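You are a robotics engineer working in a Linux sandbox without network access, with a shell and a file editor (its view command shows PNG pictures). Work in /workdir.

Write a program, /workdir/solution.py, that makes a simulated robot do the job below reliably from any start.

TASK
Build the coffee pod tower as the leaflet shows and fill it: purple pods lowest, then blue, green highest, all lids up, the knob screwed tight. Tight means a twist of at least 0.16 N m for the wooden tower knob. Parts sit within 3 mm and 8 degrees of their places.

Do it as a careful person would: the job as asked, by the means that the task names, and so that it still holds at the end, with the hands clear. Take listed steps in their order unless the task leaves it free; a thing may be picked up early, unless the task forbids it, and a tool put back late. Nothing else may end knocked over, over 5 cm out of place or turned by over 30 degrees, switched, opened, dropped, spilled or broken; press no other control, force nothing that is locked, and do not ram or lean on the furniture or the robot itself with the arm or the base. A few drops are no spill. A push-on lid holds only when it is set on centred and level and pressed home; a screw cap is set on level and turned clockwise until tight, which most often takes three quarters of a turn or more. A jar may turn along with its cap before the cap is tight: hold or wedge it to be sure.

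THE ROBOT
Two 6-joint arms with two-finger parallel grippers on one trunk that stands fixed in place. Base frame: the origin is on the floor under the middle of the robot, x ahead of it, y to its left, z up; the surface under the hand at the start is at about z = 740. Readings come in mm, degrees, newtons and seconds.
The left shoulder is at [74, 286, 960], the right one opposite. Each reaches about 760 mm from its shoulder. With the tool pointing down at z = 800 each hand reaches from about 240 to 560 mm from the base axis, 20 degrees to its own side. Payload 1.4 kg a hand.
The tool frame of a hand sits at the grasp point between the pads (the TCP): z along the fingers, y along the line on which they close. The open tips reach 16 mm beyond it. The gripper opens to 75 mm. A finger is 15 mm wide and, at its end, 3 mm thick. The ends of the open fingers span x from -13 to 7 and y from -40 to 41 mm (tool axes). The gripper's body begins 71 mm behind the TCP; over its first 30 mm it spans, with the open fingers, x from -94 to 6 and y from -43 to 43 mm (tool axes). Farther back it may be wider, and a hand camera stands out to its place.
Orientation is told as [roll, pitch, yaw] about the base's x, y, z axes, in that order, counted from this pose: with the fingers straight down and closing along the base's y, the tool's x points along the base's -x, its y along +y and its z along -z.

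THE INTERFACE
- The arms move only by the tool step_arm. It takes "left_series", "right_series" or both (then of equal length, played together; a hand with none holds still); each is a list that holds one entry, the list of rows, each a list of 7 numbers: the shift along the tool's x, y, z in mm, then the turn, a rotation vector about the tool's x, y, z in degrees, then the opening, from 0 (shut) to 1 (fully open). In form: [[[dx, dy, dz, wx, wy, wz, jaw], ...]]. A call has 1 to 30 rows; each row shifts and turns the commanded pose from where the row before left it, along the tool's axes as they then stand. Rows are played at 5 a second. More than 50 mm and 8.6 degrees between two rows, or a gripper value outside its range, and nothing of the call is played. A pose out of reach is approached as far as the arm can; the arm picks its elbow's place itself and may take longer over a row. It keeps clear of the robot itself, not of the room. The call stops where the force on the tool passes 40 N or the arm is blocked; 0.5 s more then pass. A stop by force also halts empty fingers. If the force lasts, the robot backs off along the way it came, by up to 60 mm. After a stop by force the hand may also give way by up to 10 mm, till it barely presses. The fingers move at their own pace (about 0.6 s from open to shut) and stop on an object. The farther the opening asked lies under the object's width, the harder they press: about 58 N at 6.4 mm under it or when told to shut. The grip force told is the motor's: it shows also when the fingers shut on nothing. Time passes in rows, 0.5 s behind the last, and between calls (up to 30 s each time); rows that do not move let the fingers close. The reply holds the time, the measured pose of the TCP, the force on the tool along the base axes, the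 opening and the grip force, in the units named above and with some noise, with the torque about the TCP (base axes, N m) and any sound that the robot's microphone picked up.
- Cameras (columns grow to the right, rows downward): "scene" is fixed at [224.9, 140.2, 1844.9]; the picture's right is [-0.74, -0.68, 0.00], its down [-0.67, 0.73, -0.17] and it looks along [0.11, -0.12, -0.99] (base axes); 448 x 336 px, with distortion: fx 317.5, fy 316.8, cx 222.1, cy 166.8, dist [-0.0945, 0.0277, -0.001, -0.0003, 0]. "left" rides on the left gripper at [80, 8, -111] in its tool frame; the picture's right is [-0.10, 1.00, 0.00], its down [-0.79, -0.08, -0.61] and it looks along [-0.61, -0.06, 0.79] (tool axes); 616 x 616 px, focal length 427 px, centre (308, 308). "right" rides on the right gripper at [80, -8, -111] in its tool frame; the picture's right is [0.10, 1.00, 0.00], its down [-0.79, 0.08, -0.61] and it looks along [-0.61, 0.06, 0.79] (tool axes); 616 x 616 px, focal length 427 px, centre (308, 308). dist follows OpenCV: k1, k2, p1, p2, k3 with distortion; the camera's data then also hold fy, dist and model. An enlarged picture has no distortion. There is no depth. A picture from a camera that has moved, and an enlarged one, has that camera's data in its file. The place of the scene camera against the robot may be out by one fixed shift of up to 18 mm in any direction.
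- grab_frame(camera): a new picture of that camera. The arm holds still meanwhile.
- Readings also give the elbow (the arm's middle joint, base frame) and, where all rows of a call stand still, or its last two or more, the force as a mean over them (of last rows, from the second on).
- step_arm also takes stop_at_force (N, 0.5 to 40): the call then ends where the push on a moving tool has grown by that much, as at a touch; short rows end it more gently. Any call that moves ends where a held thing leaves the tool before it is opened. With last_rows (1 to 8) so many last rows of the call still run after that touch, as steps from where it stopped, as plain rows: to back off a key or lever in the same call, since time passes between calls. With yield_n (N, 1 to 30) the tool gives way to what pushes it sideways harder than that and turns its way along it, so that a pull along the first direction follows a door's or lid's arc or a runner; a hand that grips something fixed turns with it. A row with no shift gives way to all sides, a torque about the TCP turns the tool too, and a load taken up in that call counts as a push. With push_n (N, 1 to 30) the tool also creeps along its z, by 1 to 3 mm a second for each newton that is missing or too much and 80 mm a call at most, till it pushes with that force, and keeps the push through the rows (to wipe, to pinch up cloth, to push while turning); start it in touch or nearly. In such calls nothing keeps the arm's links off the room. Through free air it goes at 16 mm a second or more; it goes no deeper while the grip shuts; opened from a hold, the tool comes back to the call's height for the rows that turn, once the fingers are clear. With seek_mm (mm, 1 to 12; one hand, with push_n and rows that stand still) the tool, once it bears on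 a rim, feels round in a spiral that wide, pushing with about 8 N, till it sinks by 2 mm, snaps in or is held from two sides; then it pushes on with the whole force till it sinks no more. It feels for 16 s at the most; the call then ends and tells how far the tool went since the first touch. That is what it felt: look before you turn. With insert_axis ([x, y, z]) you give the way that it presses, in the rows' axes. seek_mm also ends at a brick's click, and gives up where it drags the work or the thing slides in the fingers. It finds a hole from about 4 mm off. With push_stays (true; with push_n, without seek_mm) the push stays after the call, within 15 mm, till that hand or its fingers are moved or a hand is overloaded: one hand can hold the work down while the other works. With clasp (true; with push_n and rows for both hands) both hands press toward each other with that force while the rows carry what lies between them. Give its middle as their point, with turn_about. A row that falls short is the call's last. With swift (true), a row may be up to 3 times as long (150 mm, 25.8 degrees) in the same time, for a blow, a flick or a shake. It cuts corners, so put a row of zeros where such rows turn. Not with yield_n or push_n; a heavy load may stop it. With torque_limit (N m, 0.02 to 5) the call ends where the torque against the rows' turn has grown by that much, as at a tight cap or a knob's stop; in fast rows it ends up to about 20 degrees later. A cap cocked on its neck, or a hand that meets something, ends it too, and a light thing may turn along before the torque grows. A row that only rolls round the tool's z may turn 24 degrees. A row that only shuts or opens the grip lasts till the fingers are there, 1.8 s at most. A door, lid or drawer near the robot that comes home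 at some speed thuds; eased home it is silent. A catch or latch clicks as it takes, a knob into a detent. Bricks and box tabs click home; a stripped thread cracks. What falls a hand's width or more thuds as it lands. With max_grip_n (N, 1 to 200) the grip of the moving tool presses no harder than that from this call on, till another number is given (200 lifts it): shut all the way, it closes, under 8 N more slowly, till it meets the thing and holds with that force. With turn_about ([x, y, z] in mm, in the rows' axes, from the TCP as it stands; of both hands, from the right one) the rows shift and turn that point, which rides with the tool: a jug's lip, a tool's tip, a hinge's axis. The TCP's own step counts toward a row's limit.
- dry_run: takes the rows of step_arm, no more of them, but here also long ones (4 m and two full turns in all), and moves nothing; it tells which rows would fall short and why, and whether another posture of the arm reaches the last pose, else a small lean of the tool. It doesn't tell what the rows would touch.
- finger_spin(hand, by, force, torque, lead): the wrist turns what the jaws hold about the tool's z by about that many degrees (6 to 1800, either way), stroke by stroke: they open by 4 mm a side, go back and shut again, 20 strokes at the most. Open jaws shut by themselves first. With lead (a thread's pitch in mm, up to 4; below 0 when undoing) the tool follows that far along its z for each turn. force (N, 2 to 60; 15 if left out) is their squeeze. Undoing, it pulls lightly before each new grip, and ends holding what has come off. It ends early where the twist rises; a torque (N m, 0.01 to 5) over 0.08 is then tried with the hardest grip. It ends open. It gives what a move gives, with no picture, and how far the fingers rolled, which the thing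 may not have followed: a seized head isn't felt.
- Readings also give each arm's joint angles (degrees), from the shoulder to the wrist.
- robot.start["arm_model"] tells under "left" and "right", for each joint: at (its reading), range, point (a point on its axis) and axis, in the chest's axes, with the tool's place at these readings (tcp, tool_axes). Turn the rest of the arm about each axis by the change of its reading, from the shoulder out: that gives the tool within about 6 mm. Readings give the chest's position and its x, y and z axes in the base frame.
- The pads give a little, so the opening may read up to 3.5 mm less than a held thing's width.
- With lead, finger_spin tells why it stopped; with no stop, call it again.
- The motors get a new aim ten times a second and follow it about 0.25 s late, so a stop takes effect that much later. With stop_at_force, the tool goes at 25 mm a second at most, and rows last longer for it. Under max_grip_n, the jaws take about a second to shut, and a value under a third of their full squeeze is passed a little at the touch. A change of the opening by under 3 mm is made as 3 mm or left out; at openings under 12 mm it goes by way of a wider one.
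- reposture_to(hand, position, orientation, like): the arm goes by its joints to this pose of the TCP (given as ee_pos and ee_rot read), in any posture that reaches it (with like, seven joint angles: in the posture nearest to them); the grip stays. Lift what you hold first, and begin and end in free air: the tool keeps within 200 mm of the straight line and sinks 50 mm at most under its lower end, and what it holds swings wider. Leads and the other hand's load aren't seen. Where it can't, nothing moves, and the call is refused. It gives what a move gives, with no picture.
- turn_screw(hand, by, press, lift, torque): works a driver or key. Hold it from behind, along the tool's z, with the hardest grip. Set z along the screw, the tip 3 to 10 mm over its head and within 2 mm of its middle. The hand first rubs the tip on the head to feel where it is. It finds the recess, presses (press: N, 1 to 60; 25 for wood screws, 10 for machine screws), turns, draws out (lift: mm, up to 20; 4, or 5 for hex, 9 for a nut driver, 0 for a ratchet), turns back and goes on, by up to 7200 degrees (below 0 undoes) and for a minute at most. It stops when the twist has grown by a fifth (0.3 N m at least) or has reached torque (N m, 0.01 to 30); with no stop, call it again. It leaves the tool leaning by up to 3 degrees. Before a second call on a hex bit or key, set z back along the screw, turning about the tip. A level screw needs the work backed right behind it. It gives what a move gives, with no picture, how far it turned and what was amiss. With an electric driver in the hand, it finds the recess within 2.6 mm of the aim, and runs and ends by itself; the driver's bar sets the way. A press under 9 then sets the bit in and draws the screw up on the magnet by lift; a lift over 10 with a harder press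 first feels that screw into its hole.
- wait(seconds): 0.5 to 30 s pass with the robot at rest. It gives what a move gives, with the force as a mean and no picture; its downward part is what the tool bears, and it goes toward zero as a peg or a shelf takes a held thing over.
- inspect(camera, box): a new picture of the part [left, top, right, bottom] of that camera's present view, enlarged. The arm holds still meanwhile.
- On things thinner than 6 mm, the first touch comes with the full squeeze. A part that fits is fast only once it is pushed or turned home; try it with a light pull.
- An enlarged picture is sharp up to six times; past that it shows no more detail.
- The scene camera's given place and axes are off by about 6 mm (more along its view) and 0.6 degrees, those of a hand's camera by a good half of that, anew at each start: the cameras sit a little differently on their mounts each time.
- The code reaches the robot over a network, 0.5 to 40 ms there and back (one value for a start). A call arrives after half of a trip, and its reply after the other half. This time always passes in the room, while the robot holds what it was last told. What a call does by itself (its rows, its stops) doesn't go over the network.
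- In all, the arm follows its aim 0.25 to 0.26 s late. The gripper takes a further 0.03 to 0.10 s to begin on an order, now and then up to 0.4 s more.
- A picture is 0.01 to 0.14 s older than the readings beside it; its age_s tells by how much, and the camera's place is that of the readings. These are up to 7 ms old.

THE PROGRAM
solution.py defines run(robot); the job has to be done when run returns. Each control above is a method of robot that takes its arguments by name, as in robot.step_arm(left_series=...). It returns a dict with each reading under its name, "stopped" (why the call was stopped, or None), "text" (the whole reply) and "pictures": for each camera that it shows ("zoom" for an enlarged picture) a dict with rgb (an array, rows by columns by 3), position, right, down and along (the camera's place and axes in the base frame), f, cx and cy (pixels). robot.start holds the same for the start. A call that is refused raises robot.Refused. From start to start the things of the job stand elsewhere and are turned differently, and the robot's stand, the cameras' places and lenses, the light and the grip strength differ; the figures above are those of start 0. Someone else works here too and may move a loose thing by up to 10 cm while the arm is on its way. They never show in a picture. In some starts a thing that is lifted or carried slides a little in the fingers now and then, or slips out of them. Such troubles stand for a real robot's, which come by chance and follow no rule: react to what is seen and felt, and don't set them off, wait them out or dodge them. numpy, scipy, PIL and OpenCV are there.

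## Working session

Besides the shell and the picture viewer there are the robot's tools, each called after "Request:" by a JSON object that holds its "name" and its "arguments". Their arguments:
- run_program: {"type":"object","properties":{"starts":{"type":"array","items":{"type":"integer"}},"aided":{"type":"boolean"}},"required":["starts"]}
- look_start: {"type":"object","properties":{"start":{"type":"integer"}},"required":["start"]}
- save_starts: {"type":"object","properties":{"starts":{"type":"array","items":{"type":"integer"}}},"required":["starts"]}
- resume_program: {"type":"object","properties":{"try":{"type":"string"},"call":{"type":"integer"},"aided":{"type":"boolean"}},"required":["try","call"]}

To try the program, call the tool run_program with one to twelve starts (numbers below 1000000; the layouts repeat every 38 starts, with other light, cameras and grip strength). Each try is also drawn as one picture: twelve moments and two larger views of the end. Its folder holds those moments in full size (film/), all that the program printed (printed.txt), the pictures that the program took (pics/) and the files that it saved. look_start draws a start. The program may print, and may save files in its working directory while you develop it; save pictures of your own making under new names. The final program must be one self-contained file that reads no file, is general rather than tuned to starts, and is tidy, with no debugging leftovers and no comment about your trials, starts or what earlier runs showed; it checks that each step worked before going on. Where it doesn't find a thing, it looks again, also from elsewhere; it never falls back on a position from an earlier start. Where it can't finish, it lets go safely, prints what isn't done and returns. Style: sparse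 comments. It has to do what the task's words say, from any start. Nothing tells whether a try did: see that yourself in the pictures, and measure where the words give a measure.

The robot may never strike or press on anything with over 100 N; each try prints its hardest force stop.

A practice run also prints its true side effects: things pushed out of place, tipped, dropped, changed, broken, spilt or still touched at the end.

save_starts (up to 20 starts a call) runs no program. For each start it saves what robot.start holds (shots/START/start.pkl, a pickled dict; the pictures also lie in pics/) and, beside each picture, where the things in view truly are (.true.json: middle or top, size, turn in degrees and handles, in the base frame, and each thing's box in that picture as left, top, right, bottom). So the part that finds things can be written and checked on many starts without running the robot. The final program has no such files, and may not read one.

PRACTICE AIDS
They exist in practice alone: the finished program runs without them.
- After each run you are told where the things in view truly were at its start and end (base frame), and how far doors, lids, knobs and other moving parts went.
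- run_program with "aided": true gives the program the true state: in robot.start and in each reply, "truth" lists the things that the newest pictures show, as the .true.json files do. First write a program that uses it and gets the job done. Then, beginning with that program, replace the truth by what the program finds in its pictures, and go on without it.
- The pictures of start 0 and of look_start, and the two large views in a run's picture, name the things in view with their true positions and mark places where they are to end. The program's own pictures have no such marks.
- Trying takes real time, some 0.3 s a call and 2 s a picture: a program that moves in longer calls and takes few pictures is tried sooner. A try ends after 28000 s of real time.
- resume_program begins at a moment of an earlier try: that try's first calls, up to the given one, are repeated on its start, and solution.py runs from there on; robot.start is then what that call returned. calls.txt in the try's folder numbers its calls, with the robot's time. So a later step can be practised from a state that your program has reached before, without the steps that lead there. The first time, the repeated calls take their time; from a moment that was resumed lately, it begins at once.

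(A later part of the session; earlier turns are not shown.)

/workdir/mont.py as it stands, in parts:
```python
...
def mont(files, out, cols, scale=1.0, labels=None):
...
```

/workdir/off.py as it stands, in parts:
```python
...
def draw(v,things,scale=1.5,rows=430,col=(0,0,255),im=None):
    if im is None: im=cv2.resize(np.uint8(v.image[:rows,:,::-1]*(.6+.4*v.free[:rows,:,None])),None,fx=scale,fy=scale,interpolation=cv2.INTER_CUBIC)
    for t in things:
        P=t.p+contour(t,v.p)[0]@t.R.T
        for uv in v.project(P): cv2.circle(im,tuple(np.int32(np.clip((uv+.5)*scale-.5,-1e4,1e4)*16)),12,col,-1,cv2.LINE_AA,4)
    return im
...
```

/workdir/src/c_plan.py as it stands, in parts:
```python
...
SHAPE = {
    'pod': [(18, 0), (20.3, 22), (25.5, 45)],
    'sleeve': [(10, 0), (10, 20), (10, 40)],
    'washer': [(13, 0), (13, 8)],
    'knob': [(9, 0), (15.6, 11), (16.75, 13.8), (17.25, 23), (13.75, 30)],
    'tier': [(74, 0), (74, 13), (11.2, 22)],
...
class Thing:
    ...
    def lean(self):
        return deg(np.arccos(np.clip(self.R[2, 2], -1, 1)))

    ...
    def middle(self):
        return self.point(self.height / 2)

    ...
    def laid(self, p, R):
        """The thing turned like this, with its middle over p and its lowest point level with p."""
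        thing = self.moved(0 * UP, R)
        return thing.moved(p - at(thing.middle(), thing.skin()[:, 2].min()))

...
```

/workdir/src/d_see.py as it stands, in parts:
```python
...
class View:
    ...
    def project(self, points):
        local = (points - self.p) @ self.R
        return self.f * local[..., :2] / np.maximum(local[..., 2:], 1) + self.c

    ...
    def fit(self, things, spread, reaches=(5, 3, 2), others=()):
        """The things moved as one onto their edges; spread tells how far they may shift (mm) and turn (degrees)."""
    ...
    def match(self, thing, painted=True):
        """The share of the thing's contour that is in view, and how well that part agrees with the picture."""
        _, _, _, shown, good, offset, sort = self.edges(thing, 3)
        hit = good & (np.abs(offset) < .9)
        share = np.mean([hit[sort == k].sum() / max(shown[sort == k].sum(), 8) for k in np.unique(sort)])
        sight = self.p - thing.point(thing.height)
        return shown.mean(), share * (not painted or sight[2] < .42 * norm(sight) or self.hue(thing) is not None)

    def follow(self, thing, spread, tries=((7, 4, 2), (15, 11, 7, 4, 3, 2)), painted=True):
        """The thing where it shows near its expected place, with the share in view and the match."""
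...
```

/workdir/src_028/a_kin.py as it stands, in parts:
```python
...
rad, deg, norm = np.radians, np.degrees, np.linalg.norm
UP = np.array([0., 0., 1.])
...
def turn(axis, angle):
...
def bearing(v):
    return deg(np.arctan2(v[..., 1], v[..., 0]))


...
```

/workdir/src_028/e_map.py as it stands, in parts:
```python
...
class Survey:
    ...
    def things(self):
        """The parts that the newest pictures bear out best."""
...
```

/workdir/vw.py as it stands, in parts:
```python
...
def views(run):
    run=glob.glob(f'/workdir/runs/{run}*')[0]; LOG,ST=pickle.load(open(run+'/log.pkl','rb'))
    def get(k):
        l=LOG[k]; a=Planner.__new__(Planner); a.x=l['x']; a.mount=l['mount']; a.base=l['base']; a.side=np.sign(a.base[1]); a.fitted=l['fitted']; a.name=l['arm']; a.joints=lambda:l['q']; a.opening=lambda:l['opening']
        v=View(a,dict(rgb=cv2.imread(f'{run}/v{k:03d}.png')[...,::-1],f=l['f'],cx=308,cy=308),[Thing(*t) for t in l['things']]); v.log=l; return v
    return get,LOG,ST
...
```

View /workdir/view/m.png

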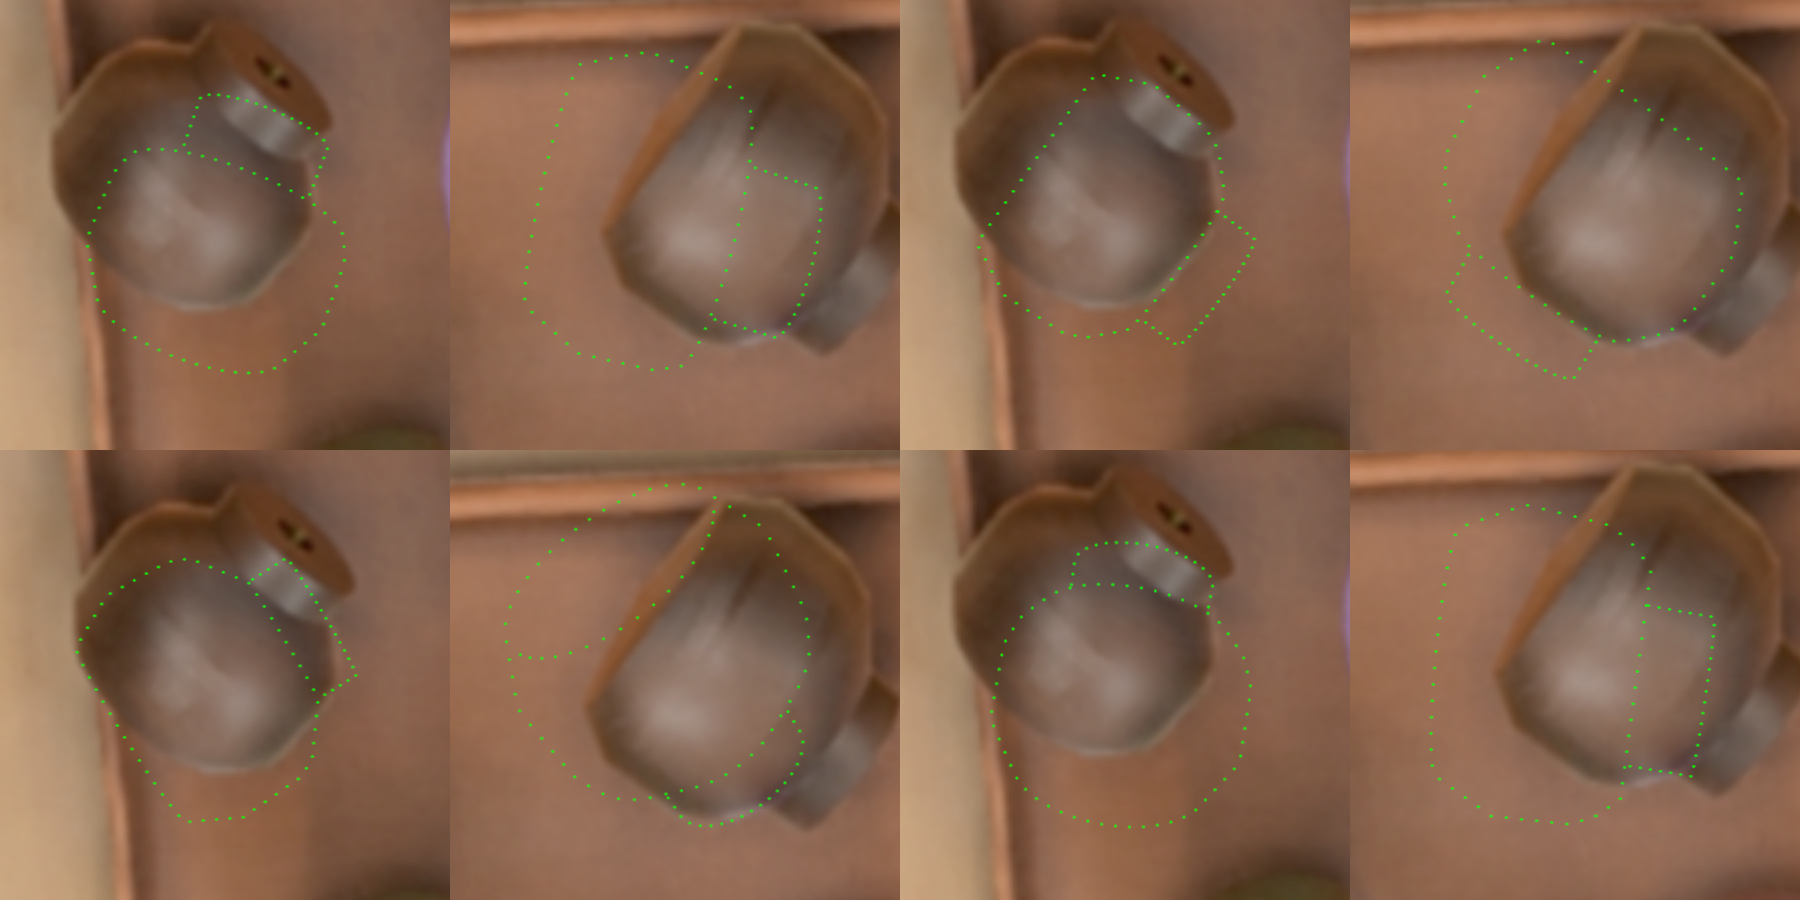

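```bash
cd /workdir; cat > t25.py <<'E'
from vw import *
get,LOG,ST=views('029_start6'); ims=[]
V=[get(14),get(15)]
for v in V: v.things=[]
D=[]
for run,kk in (('028_start5',(126,132)),('028_start2',(133,)),('028_start3',(125,))):
    g2,L,_=views(run)
    for k in kk:
        v=g2(k); D.append((v,v.things[-1]))
    n=0
    for k,l in enumerate(L):
        F=[f for f in l['fits'] if f[1][0]=='knob' and f[2]>.9 and f[3]>.6 and not l['held'] and norm(f[1][1]-g2(k).p)<230]
        if F and n<2 and (F[0][1][1][2]<760 or k%9==0): D.append((g2(k),Thing(*F[0][1]))); n+=1
for prof in ([(15.6, 11), (16.75, 13.8), (17.25, 23), (13.75, 30)],[(9,5),(17, 14), (17, 24), (13.6, 30)],[(9,5),(16.8, 13), (17.2, 23.5), (13.7, 30)],[(9,4.5),(16.8, 12.5), (17.2, 23.5), (13.7, 30)]):
    SHAPE['knob']=[(9,0)]+prof; R=[]
    for yaw in range(-170,-100,20):
      for dx in (-4,0,4):
        g=Thing('knob',0*UP).laid(np.array([321.+dx,33,744]),turn(2,rad(yaw))@turn(1,rad(85)))
        f,=V[0].fit([g],(5,5,3,10,10,10),(11,7,4,3,2),V[1:]); R.append((np.mean([v.match(f,False)[1] for v in V]),f))
    s,f=max(R,key=lambda r:r[0]); print(s,f.middle(),f.lean(),bearing(f.R[:,2]))
    print('   ',[round(float(v.follow(t,(3,3,3,2,2,2),[(5,3,2),(10,7,4,3,2)],False)[2]),2) for v,t in D])
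    for v in V:
        u=v.project(f.middle()); im=draw(v,[f],4,col=(0,255,0)); im=np.uint8(255*(im/255.)**.7); ims.append(cv2.getRectSubPix(im,(450,450),tuple(map(float,u*4))))
mont(ims,'/workdir/view/m.png',4,1)
E
OMP_NUM_THREADS=1 python t25.py
```

```text
0.3436734693877551 [322.66  36.54 758.32] 90.17378956299343 -176.25840836127486
    [0.77, 0.8, 0.82, 0.81, 0.8, 0.8, 0.72, 0.84, 0.81, 0.94]
0.3735492577597841 [321.99  33.7  758.51] 91.63337985092916 -169.26525147543688
    [0.73, 0.76, 0.88, 0.86, 0.67, 0.73, 0.92, 0.69, 0.73, 0.9]
0.4003997335109927 [322.21  37.34 759.63] 90.2085512374828 -173.89708182864467
    [0.78, 0.8, 0.8, 0.84, 0.68, 0.79, 0.76, 0.76, 0.81, 0.85]
0.4168030551009274 [322.14  37.37 759.74] 90.59871242252788 -173.59719338998664
    [0.7, 0.77, 0.84, 0.85, 0.67, 0.74, 0.78, 0.73, 0.78, 0.84]
```

View /workdir/view/m.png

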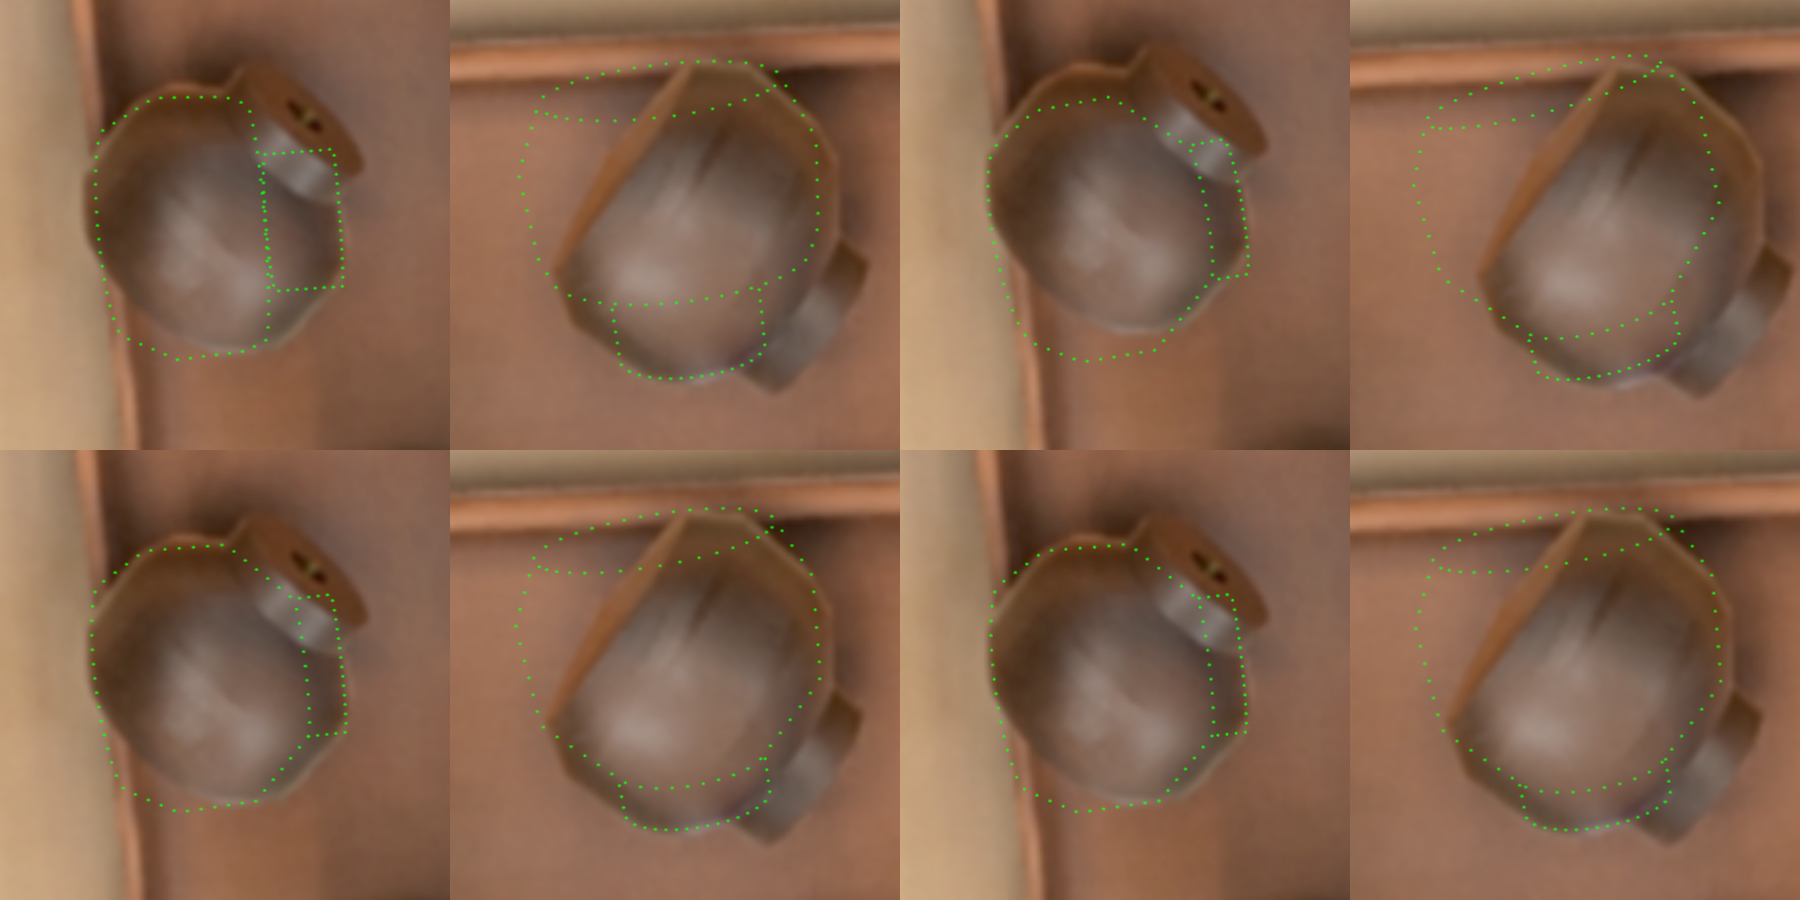

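```bash
cd /workdir && ls && wc -l src/*.py && cat src/a_kin.py src/b_arm.py
```

```text
X0.pkl
X7.pkl
__pycache__
an1.py
an2.py
an3.py
an4.py
an5.py
ba0left.pkl
ba0right.pkl
ba7left.pkl
ba7right.pkl
base.py
cand.pkl
fit0.pkl
fit7.pkl
grip_views.pkl
k2.py
kin.py
mk.sh
mont.py
o0.txt
o7.txt
off.py
pics
prof
recal.py
res.py
runs
shots
solution.py
src
src_028
start0
t.py
t10.py
t11.py
t12.py
t13.py
t14.py
t15.py
t16.py
t17.py
t18.py
t19.py
t2.py
t20.py
t21.py
t22.py
t23.py
t24.py
t25.py
t3.py
t4.py
t5.py
t6.py
t7.py
t8.py
t9.py
view
vis.py
vw.py
    98 src/a_kin.py
   166 src/b_arm.py
   258 src/c_plan.py
     1 src/cal.py
   386 src/d_see.py
   102 src/dbg.py
    37 src/dev.py
    24 src/e1.py
    24 src/e10.py
    25 src/e11.py
    24 src/e2.py
    51 src/e3.py
    51 src/e3b.py
    24 src/e4.py
    14 src/e5.py
    37 src/e6.py
    33 src/e7.py
    34 src/e8.py
    45 src/e9.py
   221 src/e_map.py
   666 src/f_job.py
     4 src/state.py
  2325 total
from collections import Counter, namedtuple
from itertools import cycle

import cv2
import numpy as np
from scipy.optimize import least_squares
from scipy.sparse.csgraph import dijkstra
from scipy.spatial.transform import Rotation as Rot

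rad, deg, norm = np.radians, np.degrees, np.linalg.norm
UP = np.array([0., 0., 1.])
DOWN = np.diag([-1., 1., -1.])
LOW, HIGH = rad([-140, -88, -60, -178, -88, -118]), rad([140, 118, 85, -2, 88, 118])
UPPER, FORE, BEND, LINK = 264., np.hypot(245, 60), np.arctan2(245, 60), 74.
HAND = np.array([-44., 0., -166.3])


def turn(axis, angle):
    angle = np.asarray(angle, float)
    i, j = (axis + 1) % 3, (axis + 2) % 3
    R = np.zeros(angle.shape + (3, 3))
    R[..., axis, axis] = 1
    R[..., i, i] = R[..., j, j] = np.cos(angle)
    R[..., j, i] = np.sin(angle)
    R[..., i, j] = -np.sin(angle)
    return R


def spin(vector):
    return Rot.from_rotvec(vector, degrees=True).as_matrix()


def unspin(R):
    return Rot.from_matrix(R).as_rotvec(degrees=True)


def aim(yaw, tilt=0.):
    """Tool axes with a level closing line; a negative tilt points the fingers outward."""
    return turn(2, rad(yaw)) @ turn(1, rad(tilt)) @ DOWN


def heading(angle):
    angle = rad(angle)[..., None]
    return np.cos(angle) * [1, 0, 0] + np.sin(angle) * [0, 1, 0]


def bearing(v):
    return deg(np.arctan2(v[..., 1], v[..., 0]))


def wrap(angle, period=360.):
    return (angle + period / 2) % period - period / 2


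def at(p, z):
    return np.array([p[0], p[1], z], float)


def apart(a, b):
    return norm(np.asarray(a)[..., :2] - np.asarray(b)[..., :2], axis=-1)


def forward(base, q):
    """Tool pose, the points of joints 2 to 5 and the wrist's axes."""
    a, b, c, d, e, g = np.moveaxis(q, -1, 0)
    out = heading(deg(a))

    def lean(t):
        return np.sin(t)[..., None] * out + np.cos(t)[..., None] * UP

    shoulder = base + 20 * out
    elbow = shoulder + UPPER * lean(b)
    knuckle = elbow + FORE * lean(b + c + BEND)
    wrist = knuckle - LINK * lean(b + c + d)
    W = turn(2, a) @ turn(1, b + c + d) @ turn(0, e)
    R = W @ turn(2, g)
    return wrist + R @ HAND, R @ DOWN, np.stack([shoulder, elbow, knuckle, wrist], -2), W


def inverse(base, p, R):
    R = R @ DOWN
    w = p - R @ HAND - base
    a = np.arctan2(w[..., 1], w[..., 0])
    M = turn(2, -a) @ R
    s = np.arctan2(M[..., 0, 2], M[..., 2, 2])
    e = -np.arcsin(np.clip(M[..., 1, 2], -1, 1))
    g = np.arctan2(M[..., 1, 0], M[..., 1, 1])
    r = np.hypot(w[..., 0], w[..., 1]) - 20 + LINK * np.sin(s)
    z = w[..., 2] + LINK * np.cos(s)
    with np.errstate(invalid='ignore'):
        k = np.arccos((r * r + z * z - UPPER ** 2 - FORE ** 2) / (2 * UPPER * FORE))
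    b = np.arctan2(r, z) - np.arctan2(FORE * np.sin(k), UPPER + FORE * np.cos(k))
    return np.stack([a, b, k - BEND, s - b - k + BEND, e, g], -1)


def slack(q):
    """Degrees left to the nearest joint limit."""
    return np.nan_to_num(deg(np.minimum(q - LOW, HIGH - q)).min(-1), nan=-99.)


class Trouble(Exception):
    pass


class Arm:
    # Joint offsets, base shift, base tilt, camera shift, camera turn, sag of joints 2 to 5.
    PRIOR = np.array([0] * 6 + [3.5, 0, -2, 0, -1, 0] + [0] * 6 + [.16, -.18, 1.15, 1.4])
    SPREAD = np.array([1.5, 1.5, 1.5, 1.5, 4, 4, 4, 5, 4, .5, .8, .3, 3, 3, 3, .4, .4, .4, .1, .1, .25, .4])

    def __init__(self, robot, name):
        self.robot, self.name, self.reply = robot, name, robot.start
        points = robot.start['arm_model'][name]['point']
        self.base = np.array(robot.start['chest position']) + [points[0][0], points[0][1], points[1][2]]
        self.side = np.sign(self.base[1])
        self.x = self.PRIOR.copy()
        self.sent = self.read()
        self.goal = self.joints()
        picture, (p, R) = robot.start['pictures'][name], self.sent
        axes = np.array([picture[key] for key in ('right', 'down', 'along')]).T
        self.mount = R.T @ (picture['position'] - p), spin(unspin(R.T @ axes))
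        self.jaw = 1.
        self.lag = np.zeros(6)
        self.load = None
        self.fitted = False

    def read(self):
        R = Rot.from_euler('xyz', self.reply[self.name + '_ee_rot'], degrees=True).as_matrix() @ DOWN
        return np.array(self.reply[self.name + '_ee_pos'], float), R

    def joints(self):
        return inverse(self.base, *self.read())

    def opening(self):
        return self.reply[self.name + '_opening']

    def force(self):
        return np.array(self.reply[self.name + '_force'])

    def bend(self, q, x):
        """True minus read joint angles."""
        p, R, points, W = forward(self.base, q + rad(x[:6]))
        lever = (p + R @ [-35, 0, -120])[..., None, :] - points
        pitch = heading(deg(q[..., 0]) + 90)
        axes = np.stack([pitch, pitch, pitch, W[..., 0]], -2)
        moment = (np.cross(lever, -UP) * axes).sum(-1) / 100
        extra = np.zeros(q.shape)
        extra[..., 1:5] = moment * x[18:22]
        return rad(x[:6] + extra)

    def tool(self, q=None, x=None):
        """Where the tool truly is at the read joint angles q."""
        q = self.joints() if q is None else q
        x = self.x if x is None else x
        p, R = forward(self.base, q + self.bend(q, x))[:2]
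        B = spin(x[9:12])
        return (p - self.base) @ B.T + self.base + x[6:9], B @ R

    def solve(self, p, R):
        B = spin(self.x[9:12])
        q = inverse(self.base, (p - self.base - self.x[6:9]) @ B + self.base, B.T @ R)
        return q - self.bend(q - rad(self.x[:6]), self.x)

    def lens(self, x=None):
        """The camera's place and axes in the tool's frame."""
        x = self.x if x is None else x
        return self.mount[0] + x[12:15], spin(x[15:18]) @ self.mount[1]

    def eye(self, q=None, x=None):
        (p, R), (shift, axes) = self.tool(q, x), self.lens(x)
        return p + R @ shift, R @ axes

    def play(self, path, rest=0, **options):
        """Sends the arm through the joint angles in path."""
        rows, (p0, R0) = [], self.sent
        for q in path:
            if slack(q) < 0:
                raise Trouble('a pose is out of reach')
            p, R = forward(self.base, q + self.lag)[:2]
            shift, twist = p - p0, unspin(R0.T @ R)
            n = int(max(norm(shift) / 48, norm(twist) / 8.4)) + 1
            for k in range(n):
                rows.append([*((R0 @ spin(twist * k / n)).T @ shift / n).tolist(), *(twist / n).tolist(), self.jaw])
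            p0, R0 = p, R
        rows += [[0.] * 6 + [self.jaw]] * rest
        for k in range(0, len(rows), 30):
            self.reply = self.robot.step_arm(**{self.name + '_series': [rows[k:k + 30]]}, **options)
            why = self.reply['stopped'] or ('out of reach' in self.reply['text'] and 'out of reach')
            if why:
                self.anchor()
                raise Trouble(why)
        self.sent = p0, R0
        if len(path):
            self.goal = path[-1]

    def anchor(self):
        """Gives the arm its present pose outright, so that the commanded pose is known again."""
        self.sent, self.goal, self.lag = self.read(), self.joints(), np.zeros(6)
        if 'commanded pose is now the measured' in self.reply.get('text', ''):
            return
        told = {key: self.reply[f'{self.name}_{key}'] for key in ('ee_pos', 'ee_rot', 'joint angles')}
        self.reply = self.robot.reposture_to(hand=self.name, position=told['ee_pos'], orientation=told['ee_rot'], like=told['joint angles'])

    def go(self, p, R, step=25.):
        p0, R0 = self.tool(self.goal)
        twist = unspin(R0.T @ R)
        t = np.linspace(0, 1, int(max(norm(p - p0) / step, norm(twist) / (step / 4))) + 2)[1:, None]
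        self.play(self.solve(p0 + t * (p - p0), R0 @ spin(t * twist)))

    def steer(self, p, R, gain=.55):
        """Works off part of what friction and weight leave between this pose and the readings."""
        self.lag = self.lag + gain * np.nan_to_num(self.solve(p, R) - self.joints())

    def trim(self, within=.5, height=False, tries=6):
        p, R = self.tool(self.goal)
        for _ in range(tries):
            now, axes = self.tool()
            wanted = p if height else at(p, now[2])
            if norm(wanted - now) < within and norm(unspin(R.T @ axes)) < 1.3 * within:
                break
            self.steer(wanted, R)
            self.play([self.goal])

    def sink(self, p, R, longest=20., push=7.):
        """Lowers the tool down the vertical through p till it is there or held up; returns the height left."""
        z, now, pushed = self.tool(self.goal)[0][2], self.tool()[0], 0.
        while now[2] - p[2] > .8 and pushed < push:
            step = np.clip((now[2] - p[2]) / 2.5, 2.5, longest)
            self.steer(at(p, now[2]), R, .5 if pushed < 2 else .1)
            z -= step
            self.go(at(p, z), R, 8)
            before, now = now, self.tool()[0]
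            pushed = max(pushed + .82 * step - (before - now)[2], 0)
        if pushed > 2:
            self.go(at(p, z + pushed), R)
        return now[2] - p[2]

    def slide(self, z, longest):
        """Lowers a threaded load, giving way to what pushes it sideways; returns the height left."""
        (p, R), now, pushed = self.tool(self.goal), self.tool()[0], 0.
        while now[2] - z > .8 and pushed < 6:
            force = self.force()
            side = norm(force[:2])
            if side > 3.5 or force[2] > 4:
                step = 1.5
                p = p + at(force, 0) / max(2.8, side / 1.2)
            else:
                step = np.clip((now[2] - z) / 2.5, 2.5, longest if pushed < 2 else 2.5)
                self.steer(at(p, now[2]), R, .3)
            p = p - step * UP
            self.go(p, R, 8)
            before, now = now, self.tool()[0]
            pushed = max(pushed + .82 * step - (before - now)[2], 0)
        if pushed > 2:
            self.go(p + pushed * UP, R)
        return now[2] - z

    def grip(self, width, force=None):
        self.jaw = float(np.clip(width / 75., 0, 1))
        for _ in range(4):
            before = self.opening()
            self.play([], rest=2, **({} if force is None else {'max_grip_n': force}))
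            if abs(self.opening() - before) < .4 or abs(self.opening() - width) < 2:
                break
        return self.opening()
```

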